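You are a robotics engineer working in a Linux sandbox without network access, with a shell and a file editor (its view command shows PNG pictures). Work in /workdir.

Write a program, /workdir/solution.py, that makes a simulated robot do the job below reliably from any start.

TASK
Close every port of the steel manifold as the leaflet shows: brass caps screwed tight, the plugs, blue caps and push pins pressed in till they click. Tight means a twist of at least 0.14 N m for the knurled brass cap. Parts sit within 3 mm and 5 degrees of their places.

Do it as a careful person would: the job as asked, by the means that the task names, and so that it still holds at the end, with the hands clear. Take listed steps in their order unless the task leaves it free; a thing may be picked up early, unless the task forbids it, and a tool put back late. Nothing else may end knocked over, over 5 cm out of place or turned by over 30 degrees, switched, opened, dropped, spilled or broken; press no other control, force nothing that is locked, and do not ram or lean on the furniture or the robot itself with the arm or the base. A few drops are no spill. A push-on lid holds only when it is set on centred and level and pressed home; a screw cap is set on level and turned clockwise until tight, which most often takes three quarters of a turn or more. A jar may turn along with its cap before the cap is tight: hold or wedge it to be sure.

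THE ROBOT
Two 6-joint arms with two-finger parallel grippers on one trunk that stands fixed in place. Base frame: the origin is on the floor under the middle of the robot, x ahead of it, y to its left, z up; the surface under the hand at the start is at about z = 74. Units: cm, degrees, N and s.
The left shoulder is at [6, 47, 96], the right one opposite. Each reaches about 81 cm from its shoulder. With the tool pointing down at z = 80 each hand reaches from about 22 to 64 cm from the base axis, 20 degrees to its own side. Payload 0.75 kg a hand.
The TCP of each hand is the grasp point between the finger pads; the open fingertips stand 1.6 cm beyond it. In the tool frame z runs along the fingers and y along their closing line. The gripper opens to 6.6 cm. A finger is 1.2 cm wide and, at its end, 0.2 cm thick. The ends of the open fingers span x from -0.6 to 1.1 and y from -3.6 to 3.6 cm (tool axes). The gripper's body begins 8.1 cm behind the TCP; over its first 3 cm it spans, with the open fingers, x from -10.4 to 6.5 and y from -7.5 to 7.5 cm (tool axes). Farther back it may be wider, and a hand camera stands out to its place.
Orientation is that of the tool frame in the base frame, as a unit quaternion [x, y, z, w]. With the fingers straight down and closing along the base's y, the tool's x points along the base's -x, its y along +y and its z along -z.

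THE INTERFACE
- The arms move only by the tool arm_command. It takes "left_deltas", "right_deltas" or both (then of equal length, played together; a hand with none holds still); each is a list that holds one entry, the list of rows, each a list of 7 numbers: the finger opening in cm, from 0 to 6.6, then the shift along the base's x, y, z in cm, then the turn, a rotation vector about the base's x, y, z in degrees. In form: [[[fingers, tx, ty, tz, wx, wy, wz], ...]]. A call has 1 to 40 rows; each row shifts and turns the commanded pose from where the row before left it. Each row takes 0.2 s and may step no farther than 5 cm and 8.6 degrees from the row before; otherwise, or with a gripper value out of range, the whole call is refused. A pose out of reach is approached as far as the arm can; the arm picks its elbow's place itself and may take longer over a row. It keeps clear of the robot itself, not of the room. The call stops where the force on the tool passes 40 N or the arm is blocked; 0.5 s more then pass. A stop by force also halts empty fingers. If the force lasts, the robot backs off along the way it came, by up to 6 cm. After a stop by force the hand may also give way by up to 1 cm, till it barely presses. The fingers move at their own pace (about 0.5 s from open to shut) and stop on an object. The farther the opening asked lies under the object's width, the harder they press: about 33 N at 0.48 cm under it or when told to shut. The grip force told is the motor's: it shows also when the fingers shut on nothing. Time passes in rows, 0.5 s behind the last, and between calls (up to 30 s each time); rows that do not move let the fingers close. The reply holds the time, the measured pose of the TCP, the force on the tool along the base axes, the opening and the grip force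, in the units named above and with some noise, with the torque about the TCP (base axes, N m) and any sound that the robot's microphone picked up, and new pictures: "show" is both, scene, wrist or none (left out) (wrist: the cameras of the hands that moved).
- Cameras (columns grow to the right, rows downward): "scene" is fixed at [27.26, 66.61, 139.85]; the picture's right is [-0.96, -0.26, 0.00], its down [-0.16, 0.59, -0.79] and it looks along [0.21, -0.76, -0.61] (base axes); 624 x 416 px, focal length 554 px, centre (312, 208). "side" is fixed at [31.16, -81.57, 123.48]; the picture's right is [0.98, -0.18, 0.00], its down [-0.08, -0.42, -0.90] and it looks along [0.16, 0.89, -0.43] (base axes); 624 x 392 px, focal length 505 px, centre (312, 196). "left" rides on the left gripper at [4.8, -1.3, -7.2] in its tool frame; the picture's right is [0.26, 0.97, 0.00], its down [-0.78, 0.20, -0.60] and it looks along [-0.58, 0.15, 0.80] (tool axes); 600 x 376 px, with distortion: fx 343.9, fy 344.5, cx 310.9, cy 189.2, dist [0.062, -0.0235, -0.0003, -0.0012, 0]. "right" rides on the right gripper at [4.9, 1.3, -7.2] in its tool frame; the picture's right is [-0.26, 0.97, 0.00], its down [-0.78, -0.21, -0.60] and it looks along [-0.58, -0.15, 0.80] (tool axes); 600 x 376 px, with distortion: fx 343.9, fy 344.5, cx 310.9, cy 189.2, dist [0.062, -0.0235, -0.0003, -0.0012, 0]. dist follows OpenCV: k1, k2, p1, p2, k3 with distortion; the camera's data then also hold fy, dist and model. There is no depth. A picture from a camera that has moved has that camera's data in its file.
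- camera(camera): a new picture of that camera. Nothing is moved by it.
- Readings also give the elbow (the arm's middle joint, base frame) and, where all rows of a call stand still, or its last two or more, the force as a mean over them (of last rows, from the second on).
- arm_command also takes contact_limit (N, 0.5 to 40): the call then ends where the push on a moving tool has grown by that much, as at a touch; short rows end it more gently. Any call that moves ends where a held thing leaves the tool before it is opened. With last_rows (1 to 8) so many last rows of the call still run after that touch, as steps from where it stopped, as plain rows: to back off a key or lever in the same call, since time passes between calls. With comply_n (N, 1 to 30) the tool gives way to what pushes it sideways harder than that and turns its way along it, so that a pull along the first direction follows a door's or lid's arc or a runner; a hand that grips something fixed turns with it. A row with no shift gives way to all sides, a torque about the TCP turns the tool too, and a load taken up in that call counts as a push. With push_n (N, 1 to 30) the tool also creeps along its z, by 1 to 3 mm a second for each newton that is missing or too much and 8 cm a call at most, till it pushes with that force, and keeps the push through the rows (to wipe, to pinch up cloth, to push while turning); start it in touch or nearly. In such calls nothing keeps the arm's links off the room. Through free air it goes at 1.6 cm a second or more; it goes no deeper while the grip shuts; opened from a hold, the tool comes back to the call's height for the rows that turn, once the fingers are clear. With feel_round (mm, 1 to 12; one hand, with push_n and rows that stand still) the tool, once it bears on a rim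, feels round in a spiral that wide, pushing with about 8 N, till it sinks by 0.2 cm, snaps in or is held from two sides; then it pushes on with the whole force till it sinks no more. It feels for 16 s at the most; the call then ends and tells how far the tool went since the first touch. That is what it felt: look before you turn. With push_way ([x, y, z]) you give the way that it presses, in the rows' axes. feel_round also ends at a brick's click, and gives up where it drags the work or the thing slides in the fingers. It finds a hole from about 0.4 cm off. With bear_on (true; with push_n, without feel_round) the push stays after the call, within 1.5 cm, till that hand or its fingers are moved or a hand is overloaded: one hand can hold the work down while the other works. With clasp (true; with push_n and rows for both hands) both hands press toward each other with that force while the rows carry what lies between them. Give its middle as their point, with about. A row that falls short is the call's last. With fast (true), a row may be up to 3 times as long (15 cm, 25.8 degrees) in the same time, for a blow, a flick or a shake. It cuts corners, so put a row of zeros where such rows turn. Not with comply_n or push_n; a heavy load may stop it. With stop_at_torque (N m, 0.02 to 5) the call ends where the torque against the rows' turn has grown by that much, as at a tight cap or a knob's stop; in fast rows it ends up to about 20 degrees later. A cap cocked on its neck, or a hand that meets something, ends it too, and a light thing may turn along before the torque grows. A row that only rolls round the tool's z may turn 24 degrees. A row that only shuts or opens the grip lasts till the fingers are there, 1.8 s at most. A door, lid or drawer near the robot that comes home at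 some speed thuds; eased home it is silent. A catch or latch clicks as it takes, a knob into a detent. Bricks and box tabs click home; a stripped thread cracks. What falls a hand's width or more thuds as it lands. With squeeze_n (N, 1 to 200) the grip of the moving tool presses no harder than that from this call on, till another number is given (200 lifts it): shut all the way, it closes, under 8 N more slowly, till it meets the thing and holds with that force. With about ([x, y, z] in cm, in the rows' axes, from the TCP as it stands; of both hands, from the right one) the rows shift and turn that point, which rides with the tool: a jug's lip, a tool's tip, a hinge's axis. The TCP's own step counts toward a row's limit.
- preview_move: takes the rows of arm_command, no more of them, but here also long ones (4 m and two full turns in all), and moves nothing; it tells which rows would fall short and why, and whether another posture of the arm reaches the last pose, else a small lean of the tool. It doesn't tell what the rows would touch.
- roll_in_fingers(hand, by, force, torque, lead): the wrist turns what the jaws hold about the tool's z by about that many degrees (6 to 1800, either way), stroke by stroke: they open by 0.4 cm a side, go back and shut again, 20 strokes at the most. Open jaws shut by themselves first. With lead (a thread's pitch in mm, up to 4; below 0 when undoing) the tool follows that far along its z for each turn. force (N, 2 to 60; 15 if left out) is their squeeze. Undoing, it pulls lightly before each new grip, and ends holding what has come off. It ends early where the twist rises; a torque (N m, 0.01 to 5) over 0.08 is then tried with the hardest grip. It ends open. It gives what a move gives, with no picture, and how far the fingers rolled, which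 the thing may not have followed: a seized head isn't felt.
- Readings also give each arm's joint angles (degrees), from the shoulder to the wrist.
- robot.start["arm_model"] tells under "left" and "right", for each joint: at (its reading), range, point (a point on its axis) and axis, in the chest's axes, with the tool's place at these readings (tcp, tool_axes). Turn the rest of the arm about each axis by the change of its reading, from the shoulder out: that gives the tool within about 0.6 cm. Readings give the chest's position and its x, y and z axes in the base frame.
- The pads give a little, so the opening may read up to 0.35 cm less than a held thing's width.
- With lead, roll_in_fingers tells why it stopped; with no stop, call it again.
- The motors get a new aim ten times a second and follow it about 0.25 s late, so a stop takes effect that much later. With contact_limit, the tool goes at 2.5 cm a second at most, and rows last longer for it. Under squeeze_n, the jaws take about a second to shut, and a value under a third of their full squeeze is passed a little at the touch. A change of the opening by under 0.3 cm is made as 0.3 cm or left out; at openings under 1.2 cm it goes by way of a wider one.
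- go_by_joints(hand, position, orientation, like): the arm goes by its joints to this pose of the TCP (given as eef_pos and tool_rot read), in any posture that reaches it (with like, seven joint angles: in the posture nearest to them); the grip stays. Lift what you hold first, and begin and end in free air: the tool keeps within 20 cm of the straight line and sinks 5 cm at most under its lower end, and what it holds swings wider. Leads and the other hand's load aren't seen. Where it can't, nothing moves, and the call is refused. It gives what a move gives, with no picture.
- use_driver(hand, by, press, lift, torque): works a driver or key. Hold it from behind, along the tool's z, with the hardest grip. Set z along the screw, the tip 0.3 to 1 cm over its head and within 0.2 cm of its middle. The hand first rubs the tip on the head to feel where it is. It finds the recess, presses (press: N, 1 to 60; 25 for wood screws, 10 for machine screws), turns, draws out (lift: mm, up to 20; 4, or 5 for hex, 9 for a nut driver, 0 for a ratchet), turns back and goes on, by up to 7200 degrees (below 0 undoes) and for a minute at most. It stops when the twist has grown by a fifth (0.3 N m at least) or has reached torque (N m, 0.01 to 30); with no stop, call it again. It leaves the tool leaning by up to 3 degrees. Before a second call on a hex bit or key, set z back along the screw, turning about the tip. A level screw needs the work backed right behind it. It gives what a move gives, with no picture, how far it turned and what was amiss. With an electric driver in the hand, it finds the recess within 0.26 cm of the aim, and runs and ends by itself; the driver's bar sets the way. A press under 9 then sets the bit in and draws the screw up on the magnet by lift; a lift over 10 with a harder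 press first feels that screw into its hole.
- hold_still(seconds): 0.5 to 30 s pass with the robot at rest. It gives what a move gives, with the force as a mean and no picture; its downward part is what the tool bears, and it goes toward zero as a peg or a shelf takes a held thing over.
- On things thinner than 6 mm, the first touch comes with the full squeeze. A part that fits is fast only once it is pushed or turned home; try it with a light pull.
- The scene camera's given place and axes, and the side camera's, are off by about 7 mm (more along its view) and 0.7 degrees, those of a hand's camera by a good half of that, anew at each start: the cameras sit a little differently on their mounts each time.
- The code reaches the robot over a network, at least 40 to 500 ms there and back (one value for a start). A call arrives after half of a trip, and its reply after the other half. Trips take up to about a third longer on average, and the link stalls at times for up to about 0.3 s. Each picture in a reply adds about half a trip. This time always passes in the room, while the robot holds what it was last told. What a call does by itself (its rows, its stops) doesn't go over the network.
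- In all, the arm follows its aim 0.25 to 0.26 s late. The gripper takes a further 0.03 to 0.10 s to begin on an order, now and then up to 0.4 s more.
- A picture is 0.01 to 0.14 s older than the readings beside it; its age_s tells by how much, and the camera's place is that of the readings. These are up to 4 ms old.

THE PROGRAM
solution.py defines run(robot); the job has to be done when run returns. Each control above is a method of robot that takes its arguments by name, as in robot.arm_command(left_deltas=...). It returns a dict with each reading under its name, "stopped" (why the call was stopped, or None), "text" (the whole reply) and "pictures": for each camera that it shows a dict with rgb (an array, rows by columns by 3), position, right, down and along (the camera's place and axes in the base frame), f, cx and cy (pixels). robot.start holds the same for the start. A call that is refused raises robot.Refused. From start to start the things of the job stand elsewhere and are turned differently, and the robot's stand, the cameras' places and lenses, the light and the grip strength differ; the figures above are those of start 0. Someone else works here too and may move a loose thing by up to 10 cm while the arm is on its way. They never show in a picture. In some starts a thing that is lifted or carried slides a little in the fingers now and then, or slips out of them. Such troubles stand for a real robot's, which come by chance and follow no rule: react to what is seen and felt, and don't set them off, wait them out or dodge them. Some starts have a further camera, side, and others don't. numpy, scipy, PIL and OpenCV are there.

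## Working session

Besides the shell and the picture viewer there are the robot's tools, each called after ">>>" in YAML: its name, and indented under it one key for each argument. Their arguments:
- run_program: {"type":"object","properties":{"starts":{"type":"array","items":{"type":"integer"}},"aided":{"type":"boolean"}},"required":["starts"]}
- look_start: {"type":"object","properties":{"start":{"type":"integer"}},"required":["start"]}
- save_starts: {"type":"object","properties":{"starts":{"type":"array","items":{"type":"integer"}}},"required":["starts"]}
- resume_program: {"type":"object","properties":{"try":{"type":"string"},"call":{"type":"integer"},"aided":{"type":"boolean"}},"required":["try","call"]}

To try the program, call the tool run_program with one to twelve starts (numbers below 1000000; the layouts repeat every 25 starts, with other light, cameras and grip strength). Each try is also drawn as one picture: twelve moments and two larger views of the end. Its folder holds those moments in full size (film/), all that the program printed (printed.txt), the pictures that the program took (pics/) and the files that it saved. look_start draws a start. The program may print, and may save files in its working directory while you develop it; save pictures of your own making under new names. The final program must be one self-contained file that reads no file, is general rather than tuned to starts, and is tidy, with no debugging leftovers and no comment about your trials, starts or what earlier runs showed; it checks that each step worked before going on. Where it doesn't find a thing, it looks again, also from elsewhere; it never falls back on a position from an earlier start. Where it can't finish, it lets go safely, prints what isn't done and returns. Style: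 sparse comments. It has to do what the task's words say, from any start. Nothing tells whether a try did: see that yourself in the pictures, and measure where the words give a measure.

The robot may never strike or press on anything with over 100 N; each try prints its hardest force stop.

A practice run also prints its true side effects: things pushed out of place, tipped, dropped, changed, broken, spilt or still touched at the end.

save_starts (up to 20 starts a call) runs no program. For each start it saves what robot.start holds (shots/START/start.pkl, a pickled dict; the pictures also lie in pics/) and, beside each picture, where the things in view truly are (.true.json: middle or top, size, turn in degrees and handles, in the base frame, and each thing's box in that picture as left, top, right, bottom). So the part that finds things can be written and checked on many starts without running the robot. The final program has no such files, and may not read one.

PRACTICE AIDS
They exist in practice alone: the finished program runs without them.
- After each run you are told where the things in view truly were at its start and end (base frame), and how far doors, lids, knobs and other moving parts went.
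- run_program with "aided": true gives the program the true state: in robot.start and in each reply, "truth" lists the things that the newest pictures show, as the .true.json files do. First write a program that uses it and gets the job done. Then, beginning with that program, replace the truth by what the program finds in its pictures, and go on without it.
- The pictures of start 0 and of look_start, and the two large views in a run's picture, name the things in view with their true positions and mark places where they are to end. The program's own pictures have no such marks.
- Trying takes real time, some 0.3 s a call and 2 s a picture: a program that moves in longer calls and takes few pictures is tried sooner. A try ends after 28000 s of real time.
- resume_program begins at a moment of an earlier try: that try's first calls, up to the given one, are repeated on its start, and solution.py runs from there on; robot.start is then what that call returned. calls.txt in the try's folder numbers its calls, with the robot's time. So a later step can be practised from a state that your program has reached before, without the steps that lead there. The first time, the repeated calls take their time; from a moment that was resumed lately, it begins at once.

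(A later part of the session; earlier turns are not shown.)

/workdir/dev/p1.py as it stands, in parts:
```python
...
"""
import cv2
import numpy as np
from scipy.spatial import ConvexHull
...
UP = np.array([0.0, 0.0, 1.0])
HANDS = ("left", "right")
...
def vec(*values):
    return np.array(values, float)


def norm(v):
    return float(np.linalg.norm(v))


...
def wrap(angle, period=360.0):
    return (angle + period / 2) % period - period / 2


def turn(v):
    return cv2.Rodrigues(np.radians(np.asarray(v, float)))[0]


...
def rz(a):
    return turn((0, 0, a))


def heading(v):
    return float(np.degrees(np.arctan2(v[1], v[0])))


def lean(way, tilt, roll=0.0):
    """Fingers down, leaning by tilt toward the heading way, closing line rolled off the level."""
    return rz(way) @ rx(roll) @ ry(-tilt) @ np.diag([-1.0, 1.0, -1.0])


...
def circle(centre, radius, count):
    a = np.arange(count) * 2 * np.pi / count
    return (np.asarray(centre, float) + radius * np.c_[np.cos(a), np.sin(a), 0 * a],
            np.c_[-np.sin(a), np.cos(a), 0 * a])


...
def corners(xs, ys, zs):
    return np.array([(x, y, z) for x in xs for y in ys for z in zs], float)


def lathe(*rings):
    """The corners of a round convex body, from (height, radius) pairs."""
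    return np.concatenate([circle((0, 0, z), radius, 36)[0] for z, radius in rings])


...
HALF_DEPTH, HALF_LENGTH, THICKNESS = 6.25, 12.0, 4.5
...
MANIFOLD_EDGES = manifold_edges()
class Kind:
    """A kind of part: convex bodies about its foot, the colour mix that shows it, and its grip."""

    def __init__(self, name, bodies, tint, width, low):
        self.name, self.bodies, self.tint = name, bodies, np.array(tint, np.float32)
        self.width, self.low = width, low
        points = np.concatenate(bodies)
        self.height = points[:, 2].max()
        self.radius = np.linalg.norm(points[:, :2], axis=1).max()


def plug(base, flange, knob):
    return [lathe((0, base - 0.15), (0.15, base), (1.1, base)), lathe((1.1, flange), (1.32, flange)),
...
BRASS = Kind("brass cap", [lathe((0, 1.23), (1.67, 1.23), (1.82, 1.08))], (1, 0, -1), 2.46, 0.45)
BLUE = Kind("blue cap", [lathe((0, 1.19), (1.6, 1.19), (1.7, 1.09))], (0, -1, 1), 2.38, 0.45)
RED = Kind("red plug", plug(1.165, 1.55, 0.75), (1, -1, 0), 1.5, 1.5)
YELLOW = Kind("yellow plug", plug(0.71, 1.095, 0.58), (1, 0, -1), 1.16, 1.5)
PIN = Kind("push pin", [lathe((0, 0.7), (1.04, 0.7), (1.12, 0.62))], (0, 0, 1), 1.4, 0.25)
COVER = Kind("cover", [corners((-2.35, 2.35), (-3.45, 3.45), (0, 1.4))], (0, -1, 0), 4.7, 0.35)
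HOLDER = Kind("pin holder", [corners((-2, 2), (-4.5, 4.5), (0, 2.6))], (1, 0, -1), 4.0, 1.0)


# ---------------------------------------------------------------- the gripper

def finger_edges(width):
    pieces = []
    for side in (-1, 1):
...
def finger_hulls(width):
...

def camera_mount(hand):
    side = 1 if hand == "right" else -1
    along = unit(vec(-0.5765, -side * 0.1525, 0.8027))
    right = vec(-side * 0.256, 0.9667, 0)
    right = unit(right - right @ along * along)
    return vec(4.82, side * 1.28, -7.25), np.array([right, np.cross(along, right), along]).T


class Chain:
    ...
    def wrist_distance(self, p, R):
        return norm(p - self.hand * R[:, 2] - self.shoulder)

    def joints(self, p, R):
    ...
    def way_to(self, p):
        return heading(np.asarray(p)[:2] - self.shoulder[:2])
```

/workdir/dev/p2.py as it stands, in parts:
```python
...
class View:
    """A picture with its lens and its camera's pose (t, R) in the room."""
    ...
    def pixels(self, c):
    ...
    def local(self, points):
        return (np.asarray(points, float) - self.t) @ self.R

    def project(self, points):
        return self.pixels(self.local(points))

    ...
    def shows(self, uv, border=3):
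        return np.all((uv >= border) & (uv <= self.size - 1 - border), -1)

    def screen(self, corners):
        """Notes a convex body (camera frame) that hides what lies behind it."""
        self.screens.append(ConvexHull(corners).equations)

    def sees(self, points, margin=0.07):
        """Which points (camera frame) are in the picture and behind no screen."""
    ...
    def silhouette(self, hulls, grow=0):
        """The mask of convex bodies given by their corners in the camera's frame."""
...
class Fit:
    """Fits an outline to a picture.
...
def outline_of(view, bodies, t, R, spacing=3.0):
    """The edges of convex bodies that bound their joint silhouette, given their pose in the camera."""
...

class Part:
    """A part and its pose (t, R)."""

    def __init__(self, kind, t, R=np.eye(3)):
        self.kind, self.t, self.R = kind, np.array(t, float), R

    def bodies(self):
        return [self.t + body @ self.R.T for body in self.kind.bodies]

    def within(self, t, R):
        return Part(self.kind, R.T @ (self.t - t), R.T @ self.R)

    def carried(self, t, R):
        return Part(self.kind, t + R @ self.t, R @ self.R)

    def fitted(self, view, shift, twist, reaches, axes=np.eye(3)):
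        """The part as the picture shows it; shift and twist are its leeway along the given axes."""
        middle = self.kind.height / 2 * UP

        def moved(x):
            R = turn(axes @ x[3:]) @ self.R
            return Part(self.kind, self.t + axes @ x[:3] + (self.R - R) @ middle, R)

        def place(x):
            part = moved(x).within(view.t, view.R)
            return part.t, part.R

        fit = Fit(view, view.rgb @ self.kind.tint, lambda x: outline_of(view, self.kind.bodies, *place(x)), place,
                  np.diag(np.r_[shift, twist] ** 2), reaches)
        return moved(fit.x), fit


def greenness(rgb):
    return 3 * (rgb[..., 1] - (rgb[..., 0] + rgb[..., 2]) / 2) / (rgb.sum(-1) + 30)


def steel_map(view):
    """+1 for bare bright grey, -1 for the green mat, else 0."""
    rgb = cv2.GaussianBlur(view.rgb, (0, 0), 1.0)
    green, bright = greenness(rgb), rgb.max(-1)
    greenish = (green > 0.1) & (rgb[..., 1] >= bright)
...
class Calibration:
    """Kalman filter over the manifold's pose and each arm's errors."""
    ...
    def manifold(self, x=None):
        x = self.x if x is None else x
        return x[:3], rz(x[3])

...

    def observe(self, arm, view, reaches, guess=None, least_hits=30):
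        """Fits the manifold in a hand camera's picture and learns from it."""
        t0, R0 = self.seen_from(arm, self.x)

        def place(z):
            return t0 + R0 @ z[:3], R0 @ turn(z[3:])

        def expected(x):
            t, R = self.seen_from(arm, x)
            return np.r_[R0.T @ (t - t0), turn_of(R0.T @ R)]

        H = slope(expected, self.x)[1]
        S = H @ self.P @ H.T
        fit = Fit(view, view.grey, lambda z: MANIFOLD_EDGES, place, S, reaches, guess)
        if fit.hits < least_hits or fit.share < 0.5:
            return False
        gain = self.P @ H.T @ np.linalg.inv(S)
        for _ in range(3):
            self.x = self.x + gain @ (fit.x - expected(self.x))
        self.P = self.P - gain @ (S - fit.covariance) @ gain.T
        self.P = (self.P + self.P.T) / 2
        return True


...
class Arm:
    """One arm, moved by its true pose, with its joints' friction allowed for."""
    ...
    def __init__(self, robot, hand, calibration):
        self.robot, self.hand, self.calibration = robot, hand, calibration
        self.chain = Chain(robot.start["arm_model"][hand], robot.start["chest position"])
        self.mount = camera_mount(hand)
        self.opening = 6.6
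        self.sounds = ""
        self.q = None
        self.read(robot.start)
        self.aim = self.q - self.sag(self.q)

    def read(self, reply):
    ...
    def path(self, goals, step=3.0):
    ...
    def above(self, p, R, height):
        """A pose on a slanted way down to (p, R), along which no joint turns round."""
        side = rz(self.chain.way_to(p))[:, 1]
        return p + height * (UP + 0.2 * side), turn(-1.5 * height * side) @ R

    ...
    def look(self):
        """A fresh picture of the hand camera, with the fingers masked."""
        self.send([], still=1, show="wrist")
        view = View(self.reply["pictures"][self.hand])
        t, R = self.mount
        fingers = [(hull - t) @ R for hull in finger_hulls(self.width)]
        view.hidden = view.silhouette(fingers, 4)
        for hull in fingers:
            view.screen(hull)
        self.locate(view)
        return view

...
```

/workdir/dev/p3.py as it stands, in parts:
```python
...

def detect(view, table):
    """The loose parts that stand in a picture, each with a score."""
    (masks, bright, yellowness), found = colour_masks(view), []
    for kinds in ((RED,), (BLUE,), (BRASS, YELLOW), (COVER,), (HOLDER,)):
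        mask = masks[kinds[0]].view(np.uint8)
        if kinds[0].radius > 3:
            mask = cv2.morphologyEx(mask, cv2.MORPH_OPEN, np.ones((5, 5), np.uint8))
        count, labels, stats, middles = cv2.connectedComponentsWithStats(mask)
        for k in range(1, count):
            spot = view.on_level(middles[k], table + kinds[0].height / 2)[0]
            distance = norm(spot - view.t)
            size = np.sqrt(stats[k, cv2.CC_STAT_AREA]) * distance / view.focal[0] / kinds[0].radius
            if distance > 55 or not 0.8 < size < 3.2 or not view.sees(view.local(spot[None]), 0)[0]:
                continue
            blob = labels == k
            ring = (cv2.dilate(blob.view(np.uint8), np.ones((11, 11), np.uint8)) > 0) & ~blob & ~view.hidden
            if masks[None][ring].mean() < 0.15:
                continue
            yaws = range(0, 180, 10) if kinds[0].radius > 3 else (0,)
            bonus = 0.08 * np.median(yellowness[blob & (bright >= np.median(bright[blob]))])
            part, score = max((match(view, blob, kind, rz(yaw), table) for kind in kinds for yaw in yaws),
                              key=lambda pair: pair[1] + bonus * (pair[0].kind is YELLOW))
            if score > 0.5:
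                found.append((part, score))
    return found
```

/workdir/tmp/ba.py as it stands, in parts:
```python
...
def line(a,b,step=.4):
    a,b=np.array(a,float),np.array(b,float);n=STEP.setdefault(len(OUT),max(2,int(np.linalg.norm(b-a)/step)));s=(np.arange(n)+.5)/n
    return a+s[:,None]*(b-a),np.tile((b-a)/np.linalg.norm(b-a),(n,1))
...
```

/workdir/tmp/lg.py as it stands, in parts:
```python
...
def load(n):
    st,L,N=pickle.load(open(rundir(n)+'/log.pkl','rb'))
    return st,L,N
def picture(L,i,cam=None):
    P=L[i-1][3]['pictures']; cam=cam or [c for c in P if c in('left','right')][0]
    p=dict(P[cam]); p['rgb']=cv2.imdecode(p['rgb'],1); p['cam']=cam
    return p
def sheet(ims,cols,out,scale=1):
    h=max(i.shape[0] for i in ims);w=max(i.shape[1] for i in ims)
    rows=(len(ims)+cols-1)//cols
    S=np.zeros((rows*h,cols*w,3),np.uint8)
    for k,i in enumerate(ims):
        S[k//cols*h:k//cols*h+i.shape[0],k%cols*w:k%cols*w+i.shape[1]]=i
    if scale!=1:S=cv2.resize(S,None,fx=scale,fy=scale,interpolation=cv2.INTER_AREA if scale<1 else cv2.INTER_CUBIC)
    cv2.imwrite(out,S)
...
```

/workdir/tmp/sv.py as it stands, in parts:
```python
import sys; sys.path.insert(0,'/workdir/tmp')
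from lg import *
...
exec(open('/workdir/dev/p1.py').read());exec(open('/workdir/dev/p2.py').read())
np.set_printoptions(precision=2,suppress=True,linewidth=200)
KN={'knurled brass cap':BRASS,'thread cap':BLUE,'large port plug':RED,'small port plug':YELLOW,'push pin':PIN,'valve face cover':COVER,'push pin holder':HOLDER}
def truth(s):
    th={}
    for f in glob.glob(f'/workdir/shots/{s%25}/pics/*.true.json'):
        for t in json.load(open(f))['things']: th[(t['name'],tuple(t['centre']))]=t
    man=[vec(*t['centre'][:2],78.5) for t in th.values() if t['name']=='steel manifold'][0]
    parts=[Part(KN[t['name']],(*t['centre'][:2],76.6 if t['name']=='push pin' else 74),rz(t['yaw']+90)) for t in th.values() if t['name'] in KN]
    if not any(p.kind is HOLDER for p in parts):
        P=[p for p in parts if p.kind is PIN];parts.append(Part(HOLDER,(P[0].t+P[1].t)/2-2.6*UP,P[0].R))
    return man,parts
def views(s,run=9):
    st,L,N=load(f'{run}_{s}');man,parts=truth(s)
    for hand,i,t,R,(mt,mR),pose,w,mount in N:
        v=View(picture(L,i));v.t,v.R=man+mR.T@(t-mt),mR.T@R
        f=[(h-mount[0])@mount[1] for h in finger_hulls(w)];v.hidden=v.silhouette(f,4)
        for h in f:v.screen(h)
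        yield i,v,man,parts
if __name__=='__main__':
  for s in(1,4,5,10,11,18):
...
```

View /workdir/start0/pics/000_scene.png

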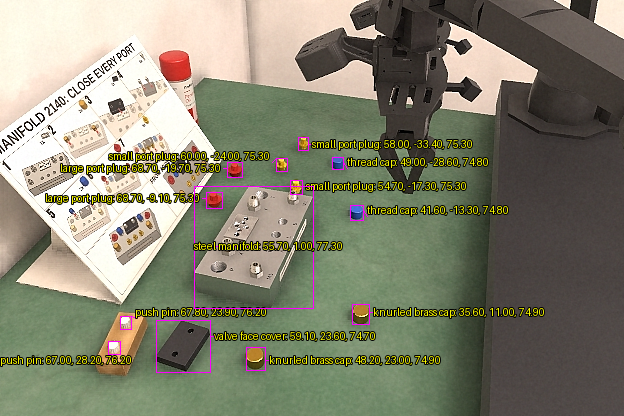

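```bash
cd /workdir/dev; mkdir -p old; cp p1.py p2.py p3.py old/
python3 - <<'EOF'
import re
s=open('p1.py').read()
s=s.replace('''    def __init__(self, name, bodies, tint, width, low):
        self.name, self.bodies, self.tint = name, bodies, np.array(tint, np.float32)
        self.width, self.low = width, low
        points = np.concatenate(bodies)
        self.height = points[:, 2].max()
        self.radius = np.linalg.norm(points[:, :2], axis=1).max()
''','''    def __init__(self, name, bodies, tint, width, low):
        self.name, self.bodies, self.tint = name, bodies, np.array(tint, np.float32)
        self.width, self.low = width, low
        self.opening = min(width + 1.9, 6.6)
        points = np.concatenate(bodies)
        self.height = points[:, 2].max()
        self.radius = np.linalg.norm(points[:, :2], axis=1).max()
        self.oblong = self.radius > 3
''')
s=s.replace('corners((-2.35, 2.35), (-3.45, 3.45), (0, 1.4))','corners((-3.45, 3.45), (-2.35, 2.35), (0, 1.4))')
s=s.replace('corners((-2, 2), (-4.5, 4.5), (0, 2.6))','corners((-4.5, 4.5), (-2, 2), (0, 2.6))')
s=s.replace('PIN = Kind("push pin", [lathe((0, 0.7), (1.04, 0.7), (1.12, 0.62))], (0, 0, 1), 1.4, 0.25)',
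 'PIN = Kind("push pin", [lathe((-1.88, 0.3), (0, 0.3)), lathe((0, 0.7), (1.04, 0.7), (1.12, 0.62))], (0, 0, 1), 1.4, 0.25)')
s=s.replace('''

# ---------------------------------------------------------------- the gripper
''','''

class Part:
    """A part and its pose (t, R)."""

    def __init__(self, kind, t, R=np.eye(3)):
        self.kind, self.t, self.R = kind, np.array(t, float), R

    def bodies(self):
        return [self.t + body @ self.R.T for body in self.kind.bodies]

    def within(self, t, R):
        return Part(self.kind, R.T @ (self.t - t), R.T @ self.R)

    def carried(self, t, R):
        return Part(self.kind, t + R @ self.t, R @ self.R)


class Port:
    """A place on the manifold: the part as it sits there, and how far it sinks from its first touch."""

    def __init__(self, name, kind, x, y, seat, depth):
        self.name, self.kind, self.depth = name, kind, depth
        self.seat = Part(kind, (x, y, seat), rz(90))
        self.stud = []
        if kind in (BRASS, BLUE):
            self.stud = [vec(x, y, 0) + body for body in (lathe((0, 1.25), (0.7, 1.25)),
                                                          lathe((0.7, 0.9), (seat + depth, 0.9)))]


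STEPS = ([Port("M1", BRASS, -3.2, 9.6, 0.8, 1.2), Port("M2", BRASS, -3.2, -9.6, 0.8, 1.2)],
         [Port("valve face", COVER, 3.0, 0.0, 0.0, 0.39)],
         [Port("left pin hole", PIN, 3.0, 2.2, 1.4, 1.88), Port("right pin hole", PIN, 3.0, -2.2, 1.4, 1.88)],
         [Port("X", BLUE, 3.0, 6.0, 0.8, 1.4), Port("Y", BLUE, 3.0, -6.0, 0.8, 1.4)],
         [Port("P", RED, 3.0, 9.8, -1.1, 1.1), Port("T", RED, 3.0, -9.8, -1.1, 1.1)],
         [Port("A", YELLOW, -3.2, 3.6, -1.1, 1.1), Port("L", YELLOW, -3.2, 0.0, -1.1, 1.1),
          Port("B", YELLOW, -3.2, -3.6, -1.1, 1.1)])
PORTS = [port for step in STEPS for port in step]


# ---------------------------------------------------------------- the gripper
''')
s=s.replace('''def camera_mount(hand):''','''@lru_cache(maxsize=64)
def gripper_points(hand, width):
    """Points that fill the gripper, in the tool's frame."""
    def block(xs, ys, z):
        return corners(xs, ys, [z]).reshape(2, 2, 3)

    def solid(front, back, spacing):
        points = np.array([front, back])
        for axis in range(3):
            a, b = np.take(points, 0, axis), np.take(points, 1, axis)
            points = np.linspace(a, b, int(np.abs(b - a).max() / spacing) + 2, axis=axis)
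        return points.reshape(-1, 3)

    def box(xs, ys, zs, spacing):
        return solid(block(xs, ys, zs[0]), block(xs, ys, zs[1]), spacing)

    eye = camera_mount(hand)[0][1]
    pieces = [box((-3.2, 3.2), (-7.5, 7.5), (-8.1, -11), 1.3), box((-4.5, 4.5), (-4.5, 4.5), (-11, -22), 2.5),
              box((4.3, 6.5), (eye - 1, eye + 1), (-7.05, -8.8), 0.8), box((-10.4, -6), (-2.5, 2.5), (-8, -13), 2)]
    for side in (-1, 1):
        tip, root, base, end = (block(xs, [side * (width / 2 + out) for out in outs], z) for xs, outs, z in (
            ((-0.22, 0.75), (0, 0.24), 1.75), ((-2, 1.8), (0.35, 2.35), -3.2), ((-2.5, 2.9), (0.2, 3), -3.7),
            ((-2.5, 3), (0.2, 3.4), -8.1)))
        pieces += [solid(tip, root, 0.7), solid(base, end, 1.1)]
    return np.concatenate(pieces)


def camera_mount(hand):''')
s=s.replace('import cv2\n','from functools import lru_cache\n\nimport cv2\n',1)
open('p1.py','w').write(s)

s=open('p2.py').read()
a=s.index('class Part:'); b=s.index('def greenness')
s=s[:a]+'''def fit_part(view, part, shift, twist, reaches, axes=np.eye(3)):
    """The part as the picture shows it; shift and twist are its leeway along the given axes."""
    kind, middle = part.kind, part.kind.height / 2 * UP

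    def moved(x):
        R = turn(axes @ x[3:]) @ part.R
        return Part(kind, part.t + axes @ x[:3] + (part.R - R) @ middle, R)

    def place(x):
        seen = moved(x).within(view.t, view.R)
        return seen.t, seen.R

    fit = Fit(view, view.rgb @ kind.tint, lambda x: outline_of(view, kind.bodies, *place(x)), place,
              np.diag(np.r_[shift, twist] ** 2), reaches)
    return moved(fit.x), fit


'''+s[b:]
s=s.replace('''    def screen(self, corners):
        """Notes a convex body (camera frame) that hides what lies behind it."""
        self.screens.append(ConvexHull(corners).equations)
''','''    def screen(self, hulls, grow=2):
        """Notes convex bodies (camera frame) that hide what lies behind them."""
        for hull in hulls:
            mask = self.silhouette([hull], grow)
            if mask.any():
                self.hidden = self.hidden | mask
                self.screens = self.screens + [np.unique(ConvexHull(hull).equations.round(6), axis=0)]

    def behind(self, bodies):
        """This view with further screens, given in the room's frame."""
        view = copy(self)
        view.screen([self.local(body) for body in bodies])
        return view
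''')
s=s.replace('''        fingers = [(hull - t) @ R for hull in finger_hulls(self.width)]
        view.hidden = view.silhouette(fingers, 4)
        for hull in fingers:
            view.screen(hull)
''','''        view.screen([(hull - t) @ R for hull in finger_hulls(self.width)], 4)
''')
s=s.replace('def observe(self, arm, view, reaches, guess=None, least_hits=30):','def observe(self, arm, view, reaches, guesses=(None,), least_share=0.5):')
s=s.replace('''        fit = Fit(view, view.grey, lambda z: MANIFOLD_EDGES, place, S, reaches, guess)
        if fit.hits < least_hits or fit.share < 0.5:
''','''        fit = max((Fit(view, view.grey, lambda z: MANIFOLD_EDGES, place, S, reaches, guess) for guess in guesses),
                  key=lambda fit: fit.hits)
        say(2, 'manifold fit', fit.hits, round(fit.share, 2), fit.x)
        if fit.hits < 30 or fit.share < least_share:
''')
s=s.replace('''        self.sounds = ""
        self.q = None
''','''        self.sounds = ""
        self.held = self.q = None
''')
open('p2.py','w').write(s)
s=open('p1.py').read().replace('from functools import lru_cache\n','from copy import copy\nfrom functools import lru_cache\n');open('p1.py','w').write(s)

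s=open('p3.py').read()
s=s.replace('if kinds[0].radius > 3:','if kinds[0].oblong:').replace('if kinds[0].radius > 3 else','if kinds[0].oblong else')
s=s.replace('''            if score > 0.5:
                found.append((part, score))
    return found
''','''            if score > 0.5:
                found.append((part, score + 0.08 * (part.kind is HOLDER)))
    for holder, score in [pair for pair in found if pair[0].kind is HOLDER]:
        for pin in pins_in(holder):
            head = view.silhouette([view.local(pin.bodies()[1])]) & ~view.hidden
            if head.any() and masks[PIN][head].mean() > 0.3:
                found.append((pin, score))
    return found
''')
s=s.replace('''def detect(view, table):''','''def pins_in(holder):
    return [Part(PIN, holder.t + holder.R @ vec(x, 0, HOLDER.height)) for x in (-2.2, 2.2)]


def detect(view, table):''')
open('p3.py','w').write(s)
EOF
cat > p4.py <<'EOF'

# ---------------------------------------------------------------- planning

SWING = 60.0


class Obstacles:
    """The table and upright prisms round the convex bodies on it."""

    def __init__(self, table, bodies):
        prisms = [(0, 0, 0, 1e3, 1e3, 0, table)]
        for body in bodies:
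            plan = body[:, :2].astype(np.float32)
            (centre, radius), (middle, size, angle) = cv2.minEnclosingCircle(plan), cv2.minAreaRect(plan)
            if np.pi * radius ** 2 < size[0] * size[1]:
                prisms.append((*centre, 0, 0, 0, radius, body[:, 2].max()))
            else:
                prisms.append((*middle, np.radians(angle), size[0] / 2, size[1] / 2, 0, body[:, 2].max()))
        self.prisms = np.array(prisms, float)

    def gaps(self, points):
        """The distance of each point (rows) from each prism (columns)."""
        x, y, angle, a, b, radius, top = self.prisms.T
        dx, dy, over = points[:, :1] - x, points[:, 1:2] - y, points[:, 2:] - top
        u = np.abs(dx * np.cos(angle) + dy * np.sin(angle)) - a
        v = np.abs(dy * np.cos(angle) - dx * np.sin(angle)) - b
        beside = np.hypot(u.clip(0), v.clip(0)) - radius
        return np.hypot(beside.clip(0), over.clip(0))

    def room(self, points, p, R):
        """The least gap to each prism of points on the tool; far from the fingertips a gap counts less."""
        placed = p + points @ R.T
        low = placed[:, 2] < self.prisms[:, 6].max() + 3
        doubt = 1 + 0.1 * np.linalg.norm(points[low] - vec(0, 0, 1.7), axis=1)
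        return (self.gaps(placed[low]) / doubt[:, None]).min(0, initial=3.0)


def grasps(kind):
    """The ways to hold a kind of part, as (the part in the tool's frame, cost)."""
    for back in (-0.5, 1.2, kind.bodies[0][:, 0].max() - 0.95) if kind.oblong else (0.0,):
        for tilt in range(8, 53, 4):
            x = 0.27 + 0.4 * min(tilt / 45, 1)
            R = lean(0, tilt)
            p = vec(-back, 0, kind.low + (0.75 - x) * np.sin(np.radians(tilt))) - R @ vec(x, 0, 1.74)
            yield Part(kind, (0, 0, 0)).within(p, R), (tilt / 45) ** 2 + 0.1 * back ** 2


def tool_for(held, t, way):
    """The tool's pose that stands the held part upright at t, turned to the heading way."""
    R = rz(way) @ held.R.T
    return t - R @ held.t, R


def strain(arm, p, R):
    """How awkward a pose is for the arm."""
    spare = arm.chain.upper + arm.chain.fore - arm.chain.wrist_distance(p, R)
    if spare < 0.25:
        return np.inf
    q = arm.chain.joints(p, R)
    if q[4] < 14 or q[4] > 120 or abs(q[3]) > 100 or abs(q[5]) > 160:
        return np.inf
    return 2 / spare ** 1.5 + (q[3] / 70) ** 2 + (12 / q[4]) ** 2 + (q[5] / 200) ** 2


def best_way(arm, held, part, obstacles, opening, swing=0.0):
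    """The (cost, heading) at which the tool best holds the part where it stands."""
    if part.kind.oblong:
        ways = heading(part.R[:, 0]) + vec(0, 180)
    else:
        ways = arm.chain.way_to(part.t) + (np.arange(-120, 121, 8) if swing == 0 else np.arange(-16, 17, 8))
    offsets = np.linspace(-swing, swing, 5) if swing else (0.0,)
    poses = [[tool_for(held, part.t, way + offset) for offset in offsets] for way in ways]
    points, best = gripper_points(arm.hand, round(opening, 1)), (np.inf, None)
    for cost, k in sorted((max(strain(arm, *pose) for pose in sweep), k) for k, sweep in enumerate(poses)):
        if cost >= best[0]:
            break
        sweep = poses[k] + [arm.above(*poses[k][-1], 1.5)]
        room = np.min([obstacles.room(points, *pose) for pose in sweep], 0)
        if room.min() > 0.12:
            best = min(best, (cost + np.sum(0.12 / room ** 2 * (1 - room / 1.2).clip(0)), ways[k]), key=lambda b: b[0])
    return best


class Bench:
    """What stands where: the manifold, its closed ports and the loose parts."""

    def __init__(self, calibration, arms):
        self.calibration, self.arms = calibration, arms
        self.loose, self.closed = {}, []

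    @property
    def table(self):
        return self.calibration.x[2] - THICKNESS

    def seat(self, port):
        return port.seat.carried(*self.calibration.manifold())

    def slab(self, shrink=0.0):
        t, M = self.calibration.manifold()
        depth, length = HALF_DEPTH - shrink, HALF_LENGTH - shrink
        return [t + corners((-depth, depth), (-length, length), (-THICKNESS, -shrink)) @ M.T]

    def fittings(self, but=None):
        """The bodies that stand on the manifold."""
        t, M = self.calibration.manifold()
        bodies = [body for port in PORTS if port is not but
                  for body in (port.seat.bodies() + port.stud[:1] if port in self.closed else port.stud)]
        return [t + body @ M.T for body in bodies]

    def others(self, but=None):
        """The bodies of the loose parts."""
        return [body for part in self.loose if part is not but for body in part.bodies()]

    def obstacles(self, part=None, port=None):
        return Obstacles(self.table, self.slab() + self.fittings(port) + self.others(part))

    def note(self, view):
        """Brings the loose parts up to date with a picture."""
        view = view.behind(self.slab(0.15) + self.fittings())
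        found = [(part, score) for part, score in detect(view, self.table) if self.in_bounds(part.t)]
        for old in list(self.loose):
            points = view.local(old.bodies()[-1])
            if not any(self.same(old, part) for part, _ in found) and norm(old.t - view.t) < 42 \
                    and view.shows(view.pixels(points), 12).all() and view.behind(self.others(old)).sees(points).mean() > 0.55:
                say(1, 'gone', old.kind.name, old.t)
                del self.loose[old]
        for part, score in found:
            twins = [old for old in self.loose if self.same(old, part)]
            if score > 0.72 and all(score > self.loose[old] - 0.05 or norm(old.t - part.t) > 0.8 for old in twins):
                for old in twins:
                    del self.loose[old]
                self.loose[part] = score

    @staticmethod
    def same(a, b):
        return (a.kind is PIN) == (b.kind is PIN) and norm(a.t - b.t) < 0.45 * (a.kind.width + b.kind.width) + 0.6

    def in_bounds(self, t):
        return min(norm(t - arm.chain.shoulder) for arm in self.arms) < 86 and t[0] > 22

    def ways_in(self, port, part):
        """The (cost, arm, grasp) with which a part can be set into a port."""
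        kind, seat, obstacles = port.kind, self.seat(port), self.obstacles(part, port)
        options = [(cost + best_way(arm, held, seat, obstacles, kind.width + 1.0, SWING * (kind is BRASS))[0], arm, held)
                   for arm in self.arms for held, cost in grasps(kind)]
        return sorted((option for option in options if option[0] < np.inf), key=lambda option: option[0])

    def spots(self, kind, part):
        """Free places on the mat, the handiest first."""
        t, M = self.calibration.manifold()
        grid = np.array([(x, y, self.table) for x in np.arange(33, 58, 2.0) for y in np.arange(-30, 31, 2.0)])
        gaps = self.obstacles(part).gaps(grid)[:, 1:].min(1) - kind.radius
        cost = np.linalg.norm(grid[:, :2] - vec(t[0] - 15, t[1] / 2), axis=1) / 10 + 8 / gaps.clip(0.1)
        return [grid[k] for k in np.argsort(cost) if gaps[k] > 2.0]

    def plan(self, port):
        """The next move toward closing a port: (cost, arm, grasp, part, where to set it down or None)."""
        kind, plans = port.kind, []
        parts = [part for part in self.loose if part.kind is kind]
        endings = self.ways_in(port, None)
        for part in parts:
            obstacles = self.obstacles(part)
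            plans += [(cost + best_way(arm, held, part, obstacles, kind.opening)[0], arm, held, part, None)
                      for cost, arm, held in endings]
        least = min([plan[0] for plan in plans], default=np.inf)
        if kind is not PIN and endings and least > endings[0][0] + 4:
            plans += [plan for part in parts for plan in self.relays(part, endings[:2])]
        return min((plan for plan in plans if plan[0] < np.inf), key=lambda plan: plan[0], default=None)

    def relays(self, part, endings):
        """Plans that first carry a part to where one of the endings can take it up."""
        kind, obstacles, plans = part.kind, self.obstacles(part), []
        starts = [(cost + best_way(arm, held, part, obstacles, kind.opening)[0], arm, held)
                  for arm in self.arms for held, cost in grasps(kind)]
        starts = sorted((start for start in starts if start[0] < np.inf), key=lambda start: start[0])[:3]
        for spot in self.spots(kind, part)[:150 if starts else 0]:
            for yaw in range(0, 180, 15) if kind.oblong else (0,):
                there = Part(kind, spot, rz(yaw))
                rest = min(cost + best_way(arm, held, there, obstacles, kind.opening)[0] for cost, arm, held in endings)
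                if rest < np.inf:
                    plans += [(3 + rest + cost + best_way(arm, held, there, obstacles, kind.width + 1.0)[0] / 2,
                               arm, held, part, there) for cost, arm, held in starts]
            if len({tuple(plan[4].t) for plan in plans if plan[0] < np.inf}) >= (25 if kind.oblong else 8):
                break
        return plans
EOF
sed -i "s/rz(t\['yaw'\]+90)/rz(t['yaw'])/" ../tmp/sv.py
cat > ../tmp/pl.py <<'EOF'
import sys,time; sys.path.insert(0,'/workdir/tmp')
from lg import *
import json
def say(*a):pass
for f in('p1','p2','p3','p4'):exec(open(f'/workdir/dev/{f}.py').read())
src=open('/workdir/tmp/sv.py').read();exec(src[src.index('np.set_print'):src.index('def views')])
class R0:pass
def bench(s):
    r=R0();r.start=pickle.load(open(f'/workdir/shots/{s}/start.pkl','rb'));r.start.setdefault('text','')
    man,parts=truth(s);cal=Calibration();cal.x[:3]=man
    b=Bench(cal,[Arm(r,h,cal) for h in HANDS]);b.loose={p:1 for p in parts}
    for p in parts:
        if p.kind is HOLDER:
            P=[q for q in parts if q.kind is PIN];p.R=rz(heading(P[0].t-P[1].t))
    return b
def tilt(h):return np.degrees(np.arccos(-h.R[2,2]))
def desc(b,arm,held,part,obs,op,sw=0):
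    c,w=best_way(arm,held,part,obs,op,sw);p,R=tool_for(held,part.t,w);q=arm.chain.joints(p,R)
    room=obs.room(gripper_points(arm.hand,round(op,1)),p,R)
    return f'({part.t[0]:.0f},{part.t[1]:.0f}) c{c:.1f} w{wrap(w-arm.chain.way_to(part.t)):.0f} d{arm.chain.wrist_distance(p,R):.1f} q{q[3]:.0f},{q[4]:.0f} r{room.min():.2f}'
if __name__=='__main__':
  verbose=os.environ.get('V') if 'os' in dir() else __import__('os').environ.get('V')
  for s in map(int,sys.argv[1:]):
    b=bench(s);t0=time.time();line=[]
    for step in STEPS:
      for port in sorted(step,key=lambda p:abs(b.seat(p).t[1])*(p.kind is PIN)):
        for k in range(3):
            plan=b.plan(port)
            if plan is None:line.append(f'{port.name}:NONE');break
            c,arm,held,part,there=plan;kind=part.kind
            if verbose:print(s,port.name,arm.hand,f'c{c:.1f} tilt{tilt(held):.0f}',desc(b,arm,held,part,b.obstacles(part),kind.opening),'->',
                desc(b,arm,held,there,b.obstacles(part),kind.width+1) if there else desc(b,arm,held,b.seat(port),b.obstacles(part,port),kind.width+1,SWING*(kind is BRASS)))
            line.append(f'{port.name[:2]}{">" if there else ":"}{arm.hand[0]}{tilt(held):.0f}'+(f'[{c:.0f}]' if c>9 else ''))
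            del b.loose[part]
            if there is None:break
            b.loose[there]=1
        b.closed.append(port)
    print(s,' '.join(line),f'{time.time()-t0:.0f}s')
EOF
cd ..; V=1 python3 tmp/pl.py 0
```

```text
0 M1 left c1.4 tilt12 (48,23) c0.8 w0 d44.4 q-0,34 r0.35 -> (52,11) c0.5 w0 d55.1 q-0,59 r1.02
0 M2 right c1.9 tilt24 (36,11) c1.0 w0 d56.7 q0,44 r0.35 -> (52,-9) c0.6 w0 d52.1 q0,39 r1.02
0 valve face left c15.7 tilt8 (59,24) c2.1 w-70 d57.3 q-8,69 r0.25 -> (33,10) c1.7 w-66 d45.0 q-11,45 r0.26
0 valve face left c9.8 tilt52 (33,10) c2.5 w114 d56.0 q37,98 r0.25 -> (59,1) c5.8 w-49 d59.8 q-53,60 r0.26
0 right pin hole left c6.8 tilt40 (68,24) c3.2 w24 d54.0 q39,30 r0.20 -> (59,-1) c2.9 w0 d58.0 q-0,34 r0.21
0 left pin hole left c6.2 tilt32 (67,28) c2.8 w0 d52.8 q-0,28 r0.20 -> (59,3) c2.9 w0 d57.6 q-0,43 r0.21
0 X left c2.3 tilt36 (42,-13) c1.3 w0 d57.8 q0,33 r0.35 -> (59,7) c0.4 w-8 d54.1 q-12,30 r0.69
0 Y right c2.4 tilt32 (49,-29) c1.4 w-104 d50.7 q-30,71 r0.35 -> (59,-5) c0.5 w8 d56.5 q8,40 r0.68
0 P right c5.8 tilt32 (69,-20) c0.5 w0 d57.4 q0,37 r1.23 -> (39,2) c0.5 w0 d48.1 q-0,18 r1.28
0 P left c1.6 tilt20 (39,2) c0.2 w0 d48.8 q0,33 r1.23 -> (59,11) c1.3 w-16 d57.3 q-7,56 r0.33
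0 T right c11.4 tilt52 (69,-9) c8.1 w32 d60.1 q48,44 r0.29 -> (59,-9) c2.0 w48 d55.4 q62,52 r0.34
0 A right c2.5 tilt32 (60,-24) c0.5 w0 d47.7 q0,17 r1.25 -> (52,5) c1.5 w0 d58.4 q-0,44 r0.34
0 L right c1.9 tilt28 (55,-17) c0.3 w0 d47.3 q0,22 r1.25 -> (52,1) c1.1 w0 d57.1 q0,45 r0.34
0 B right c1.6 tilt20 (58,-33) c0.2 w0 d46.7 q0,30 r1.25 -> (52,-3) c1.2 w8 d57.5 q4,55 r0.34
0 M1:l12 M2:r24 va>l8[16] va:l52[10] ri:l40 le:l32 X:l36 Y:r32 P>r32 P:l20 T:r52[11] A:r32 L:r28 B:r20 10s
```

```bash
cd /workdir; cat > tmp/q.py <<'EOF'
import sys; sys.path.insert(0,'/workdir/tmp')
from pl import *
b=bench(0);c=b.arms[0].chain;print(c.shoulder,c.upper,c.fore,c.hand)
port=STEPS[1][0];b.closed+=STEPS[0]
for cost,arm,held in b.ways_in(port,None):print(round(cost,1),arm.hand,tilt(held).round(),held.t,desc(b,arm,held,b.seat(port),b.obstacles(None,port),5.7))
EOF
python3 tmp/q.py; (python3 tmp/pl.py $(seq 1 12) > tmp/o1.txt & python3 tmp/pl.py $(seq 13 24) > tmp/o2.txt; wait; cat tmp/o1.txt tmp/o2.txt)
```

```text
[ 6. 47. 96.] 30.584769085281646 30.004842942431814 19.97455130910329
7.3 left 52.0 [0.26 0.   2.94] (59,1) c5.8 w-49 d59.8 q-53,60 r0.26
8.4 left 48.0 [-0.7   0.    3.87] (59,1) c6.6 w-49 d59.6 q-49,61 r0.20
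10.6 left 44.0 [-0.85  0.    3.77] (59,1) c9.0 w-49 d60.1 q-43,64 r0.26
13.3 left 48.0 [0.17 0.   2.91] (59,1) c12.0 w-49 d60.2 q-47,63 r0.26
1 M1:l12 M2>l8 M2:r16 va:l52[10] ri:l40 le:l44 X:l36 Y:r32 P>r16 P:l20 T:r44 A:r36 L:r28 B:r20 9s
2 M1:l12 M2:r36 va:l52[11] ri:l40 le:l32 X>r8 X:l28 Y:r28 P>r12 P:l20 T:r32 A:r32 L:r28 B:r36 11s
3 M1:l12 M2>l8 M2:r16 va:l52[10] ri:l40 le:l32 X:l28 Y:r28 P>r16 P:l20 T:r28 A:r32 L:r28 B:r20 9s
4 M1:l12 M2:r28 va:l48[15] ri:l40 le:l32 X:l48 Y:r32 P>r20 P:l20 T:r28 A:l32 L:r28 B:r20 7s
5 M1:l12 M2>l8 M2:r16 va:l52[10] ri:l40 le:l36 X:l32 Y:r28 P>r12 P:l20 T:r28 A:r36 L:r28 B:r20 8s
6 M1:l12 M2>l8 M2:r20 va:l52[11] ri:l40 le:l32 X:l28 Y:r32 P>r24 P:l20 T:r28 A:r36 L:r28 B:r20 7s
7 M1:l12 M2>l8 M2:r16 va:l52[10] ri:l40 le:l32 X:l48 Y:r32 P>r20 P:l20 T:r28 A:l24 L:r28 B:r20 9s
8 M1:l12 M2>l8 M2:r16 va:l52[10] ri:l40 le:l36 X:l40 Y:r32 P>r16 P:l20 T:r36 A:r32 L:r28 B:r20 7s
9 M1:l12 M2:r28 va>l8[16] va:l52[10] ri:l40 le:l32 X:l32 Y:r28 P>r16 P:l20 T:r44 A:r36 L:r24 B:r20 10s
10 M1:l40 M2:r8 va>l12[11] va:r32 le:l52[11] right pin hole:NONE X:r32 Y:r12 P>r12 P:l36 T:r24 A:r20 L:r12 B:r32 8s
11 M1:l12 M2:r36 va:l52[10] ri:l40 le:l32 X:l32 Y:r28 P>r40 P:l20 T:NONE A:l32 L:r28 B:r20 6s
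12 M1:l12 M2>l8 M2:r16 va>l8[16] va:l52[10] ri:l40 le:l32 X:l36 Y:r32 P>r12 P:l20 T:r28 A:r32 L:r24 B:r20 10s
13 M1:l12 M2>l8 M2:r16 va:l52[10] ri:l40 le:l32 X:l40 Y:r28 P>r12 P:l20 T:r28 A:r32 L:r28 B:r20 9s
14 M1:l12 M2>l8 M2:r16 va:l52[10] ri:l40 le:l32 X:l28 Y:r32 P>r16 P:l20 T:r24 A:r36 L:r24 B:r20 9s
15 M1:l12 M2:r32 va:l52[11] ri:l40 le:l32 X>r8 X:l28 Y:r32 P>r20 P:l20 T:r32 A:l32 L:r28 B:r20 11s
16 M1:l12 M2:r32 va:l48[12] ri:l40 le:l32 X>r8 X:l28 Y:r28 P>r24 P:l20 T:r32 A:r32 L:r28 B:r20 11s
17 M1:l12 M2:r40 va:l52[10] ri:l40 le:l32 X:l36 Y:r28 P>r20 P:l20 T:r24 A:r32 L:r28 B:r20 5s
18 M1:l12 M2:r36 va:l52[10] ri:l40 le:l32 X:l52 Y:r32 P>r24 P:l20 T:r48 A:r36 L:r28 B:r20 8s
19 M1:l12 M2>l8 M2:r16 va:l52[10] ri:l40 le:l32 X:l44 Y:r32 P>r20 P:l20 T:r36 A:r36 L:r28 B:r20 9s
20 M1:l12 M2>l8 M2:r16 va>l8[16] va:l52[10] ri:l40 le:l32 X:l36 Y:r28 P>r20 P:l20 T:r28 A:r32 L:r24 B:r20 11s
21 M1:l12 M2:r44 va:l52[10] ri:l40 le:l32 X:l32 Y:r28 P>r20 P:l20 T:r32 A:l36 L:r28 B:r20 6s
22 M1:l12 M2:r36 va:l52[10] ri:l40 le:l32 X:l40 Y:r28 P>r24 P:l20 T:r36 A:r32 L:r28 B:r20 5s
23 M1:l12 M2>l8 M2:r16 va:l52[11] ri:l40 le:l32 X:l44 Y:r28 P>r16 P:l20 T:r28 A:r32 L:r28 B:r20 10s
24 M1:l12 M2>l8 M2:r16 va:l52[11] ri:l40 le:l32 X:l28 Y:r28 P>r24 P:l20 T:r28 A:r36 L:r24 B:r20 7s
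```

```bash
cd /workdir; cat > tmp/q.py <<'EOF'
import sys; sys.path.insert(0,'/workdir/tmp')
from pl import *
ims=[]
for s in (0,11):
  st=pickle.load(open(f'shots/{s}/start.pkl','rb'))
  for cam in ('scene','side'):
    v=View(st['pictures'][cam]);im=v.rgb.astype(np.uint8)[:,:,::-1].copy()
    for x in (10,15,20,25):
      for z,col in((74,(0,255,255)),(88,(255,0,255))):
        P=v.project([(x,y,z) for y in range(-60,40,2)])
        for u in P:cv2.circle(im,tuple(np.rint(u).astype(int).tolist()),1,col,-1)
    ims.append(im)
sheet(ims,2,'tmp/a.png',1)
b=bench(11);part=min([p for p in b.loose if p.kind is RED],key=lambda p:p.t[0]);print(part.t)
for k in list(b.loose):
    if k.kind in(BLUE,BRASS):del b.loose[k]
b.closed=PORTS[:8];obs=b.obstacles(part);arm=b.arms[1]
for low in(1.5,1.8,2.0):
  for op in(3.4,2.7,2.3):
    best=[]
    for t in range(30,56,2):
      x=0.27+0.4*min(t/45,1);R=lean(0,t);p=vec(0,0,low+(0.75-x)*np.sin(np.radians(t)))-R@vec(x,0,1.74);held=Part(RED,(0,0,0)).within(p,R)
      for w in range(10,90,3):
        p,R=tool_for(held,part.t,w);d=arm.chain.wrist_distance(p,R)
        if d<60.2:best.append((np.sort(obs.room(gripper_points('right',op),p,R))[0].round(2),t,w,round(d,1)))
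    print(low,op,sorted(best)[-3:])
EOF
python3 tmp/q.py
```

```text
[66.3 -5.8 74. ]
1.5 3.4 [(np.float64(0.0), 54, 61, 58.6), (np.float64(0.0), 54, 64, 59.2), (np.float64(0.0), 54, 67, 59.7)]
1.5 2.7 [(np.float64(0.0), 54, 61, 58.6), (np.float64(0.0), 54, 64, 59.2), (np.float64(0.0), 54, 67, 59.7)]
1.5 2.3 [(np.float64(0.0), 54, 61, 58.6), (np.float64(0.0), 54, 64, 59.2), (np.float64(0.0), 54, 67, 59.7)]
1.8 3.4 [(np.float64(0.0), 54, 61, 58.6), (np.float64(0.0), 54, 64, 59.1), (np.float64(0.0), 54, 67, 59.7)]
1.8 2.7 [(np.float64(0.0), 54, 61, 58.6), (np.float64(0.0), 54, 64, 59.1), (np.float64(0.0), 54, 67, 59.7)]
1.8 2.3 [(np.float64(0.01), 40, 43, 59.8), (np.float64(0.01), 40, 46, 60.0), (np.float64(0.01), 40, 49, 60.2)]
2.0 3.4 [(np.float64(0.0), 54, 61, 58.6), (np.float64(0.0), 54, 64, 59.1), (np.float64(0.0), 54, 67, 59.7)]
2.0 2.7 [(np.float64(0.0), 54, 61, 58.6), (np.float64(0.0), 54, 64, 59.1), (np.float64(0.0), 54, 67, 59.7)]
2.0 2.3 [(np.float64(0.05), 42, 52, 59.9), (np.float64(0.06), 40, 49, 60.2), (np.float64(0.06), 42, 55, 60.2)]
```

View /workdir/tmp/a.png

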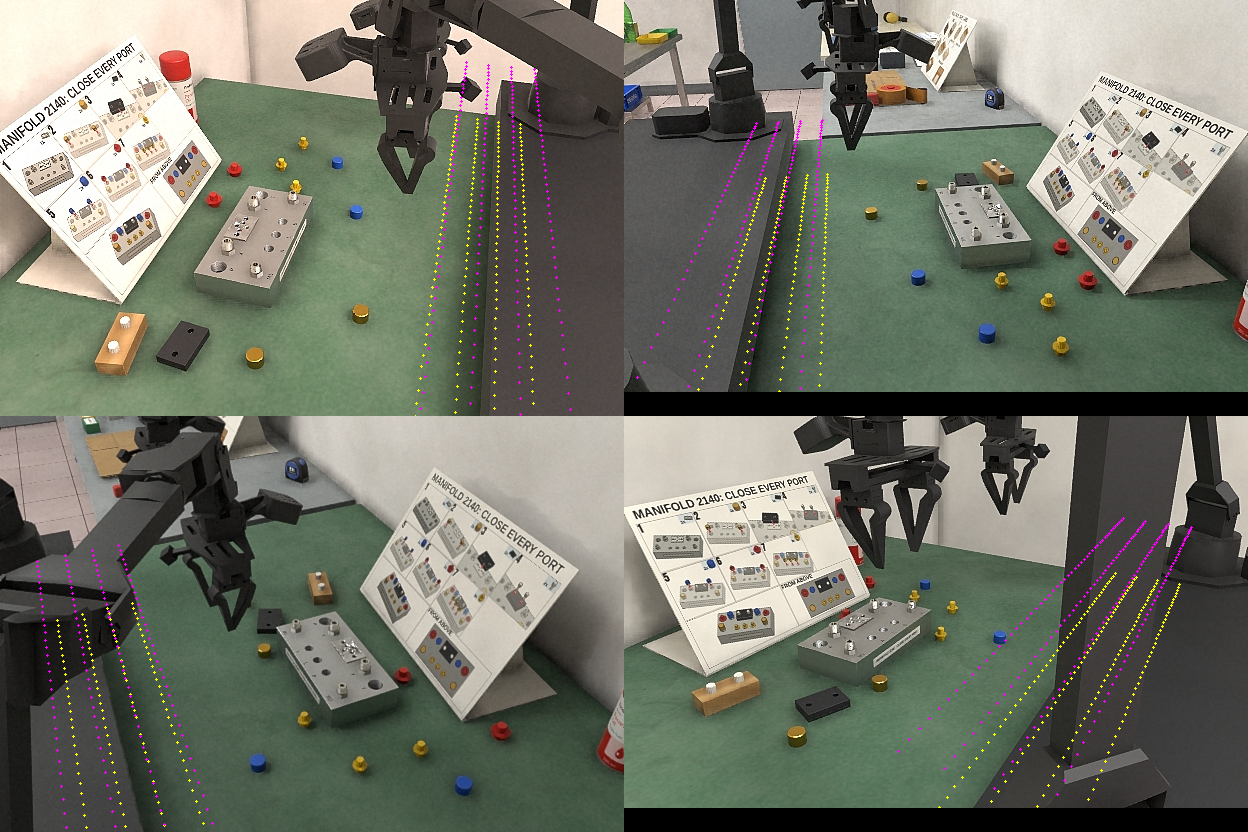

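```bash
cd /workdir; cat > tmp/q.py <<'EOF'
import sys; sys.path.insert(0,'/workdir/tmp')
from pl import *
b=bench(11);part=min([p for p in b.loose if p.kind is RED],key=lambda p:p.t[0]);print(part.t)
for k in list(b.loose):
    if k.kind in(BLUE,BRASS):del b.loose[k]
b.closed=PORTS[:8];obs=b.obstacles(part);arm=b.arms[1]
for roll in(0,8,14,20,26):
 for low in(1.5,1.9):
  for op in(3.4,2.5):
    best=[]
    for t in range(24,56,2):
     for sg in (-1,1):
      x=0.27+0.4*min(t/45,1);R=lean(0,t,sg*roll);p=vec(0,0,low+(0.75-x)*np.sin(np.radians(t))+.75*np.sin(np.radians(roll)))-R@vec(x,0,1.74);held=Part(RED,(0,0,0)).within(p,R)
      for w in range(-10,110,4):
        p,R=tool_for(held,part.t,w);d=arm.chain.wrist_distance(p,R)
        if d<59.9:best.append((float(np.sort(obs.room(gripper_points('right',op),p,R))[0].round(2)),sg,t,w,round(d,1)))
    print(roll,low,op,sorted(best)[-2:])
EOF
python3 tmp/q.py
```

```text
[66.3 -5.8 74. ]
0 1.5 3.4 [(0.0, 1, 54, 62, 58.8), (0.0, 1, 54, 66, 59.5)]
0 1.5 2.5 [(0.0, 1, 54, 62, 58.8), (0.0, 1, 54, 66, 59.5)]
0 1.9 3.4 [(0.0, 1, 54, 62, 58.8), (0.0, 1, 54, 66, 59.5)]
0 1.9 2.5 [(0.0, 1, 54, 62, 58.8), (0.0, 1, 54, 66, 59.5)]
8 1.5 3.4 [(0.0, 1, 54, 58, 59.1), (0.0, 1, 54, 62, 59.9)]
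8 1.5 2.5 [(0.0, 1, 54, 58, 59.1), (0.0, 1, 54, 62, 59.9)]
8 1.9 3.4 [(0.06, 1, 44, 46, 59.5), (0.08, 1, 42, 42, 59.7)]
8 1.9 2.5 [(0.15, 1, 42, 42, 59.7), (0.17, 1, 40, 38, 59.9)]
14 1.5 3.4 [(0.0, 1, 54, 58, 59.9), (0.1, 1, 42, 38, 59.6)]
14 1.5 2.5 [(0.04, 1, 42, 38, 59.6), (0.15, 1, 40, 34, 59.8)]
14 1.9 3.4 [(0.13, 1, 46, 46, 59.5), (0.24, 1, 44, 42, 59.5)]
14 1.9 2.5 [(0.2, 1, 40, 34, 59.8), (0.28, 1, 42, 38, 59.6)]
20 1.5 3.4 [(0.11, 1, 44, 38, 59.4), (0.15, 1, 42, 34, 59.4)]
20 1.5 2.5 [(0.13, 1, 42, 34, 59.4), (0.21, 1, 40, 30, 59.5)]
20 1.9 3.4 [(0.29, 1, 44, 38, 59.3), (0.33, 1, 42, 38, 59.9)]
20 1.9 2.5 [(0.35, 1, 42, 34, 59.4), (0.37, 1, 42, 38, 59.9)]
26 1.5 3.4 [(0.26, 1, 38, 26, 59.6), (0.26, 1, 40, 30, 59.6)]
26 1.5 2.5 [(0.23, 1, 38, 26, 59.6), (0.26, 1, 40, 30, 59.6)]
26 1.9 3.4 [(0.39, 1, 42, 34, 59.6), (0.42, 1, 44, 38, 59.7)]
26 1.9 2.5 [(0.43, 1, 40, 30, 59.5), (0.43, 1, 42, 34, 59.6)]
```

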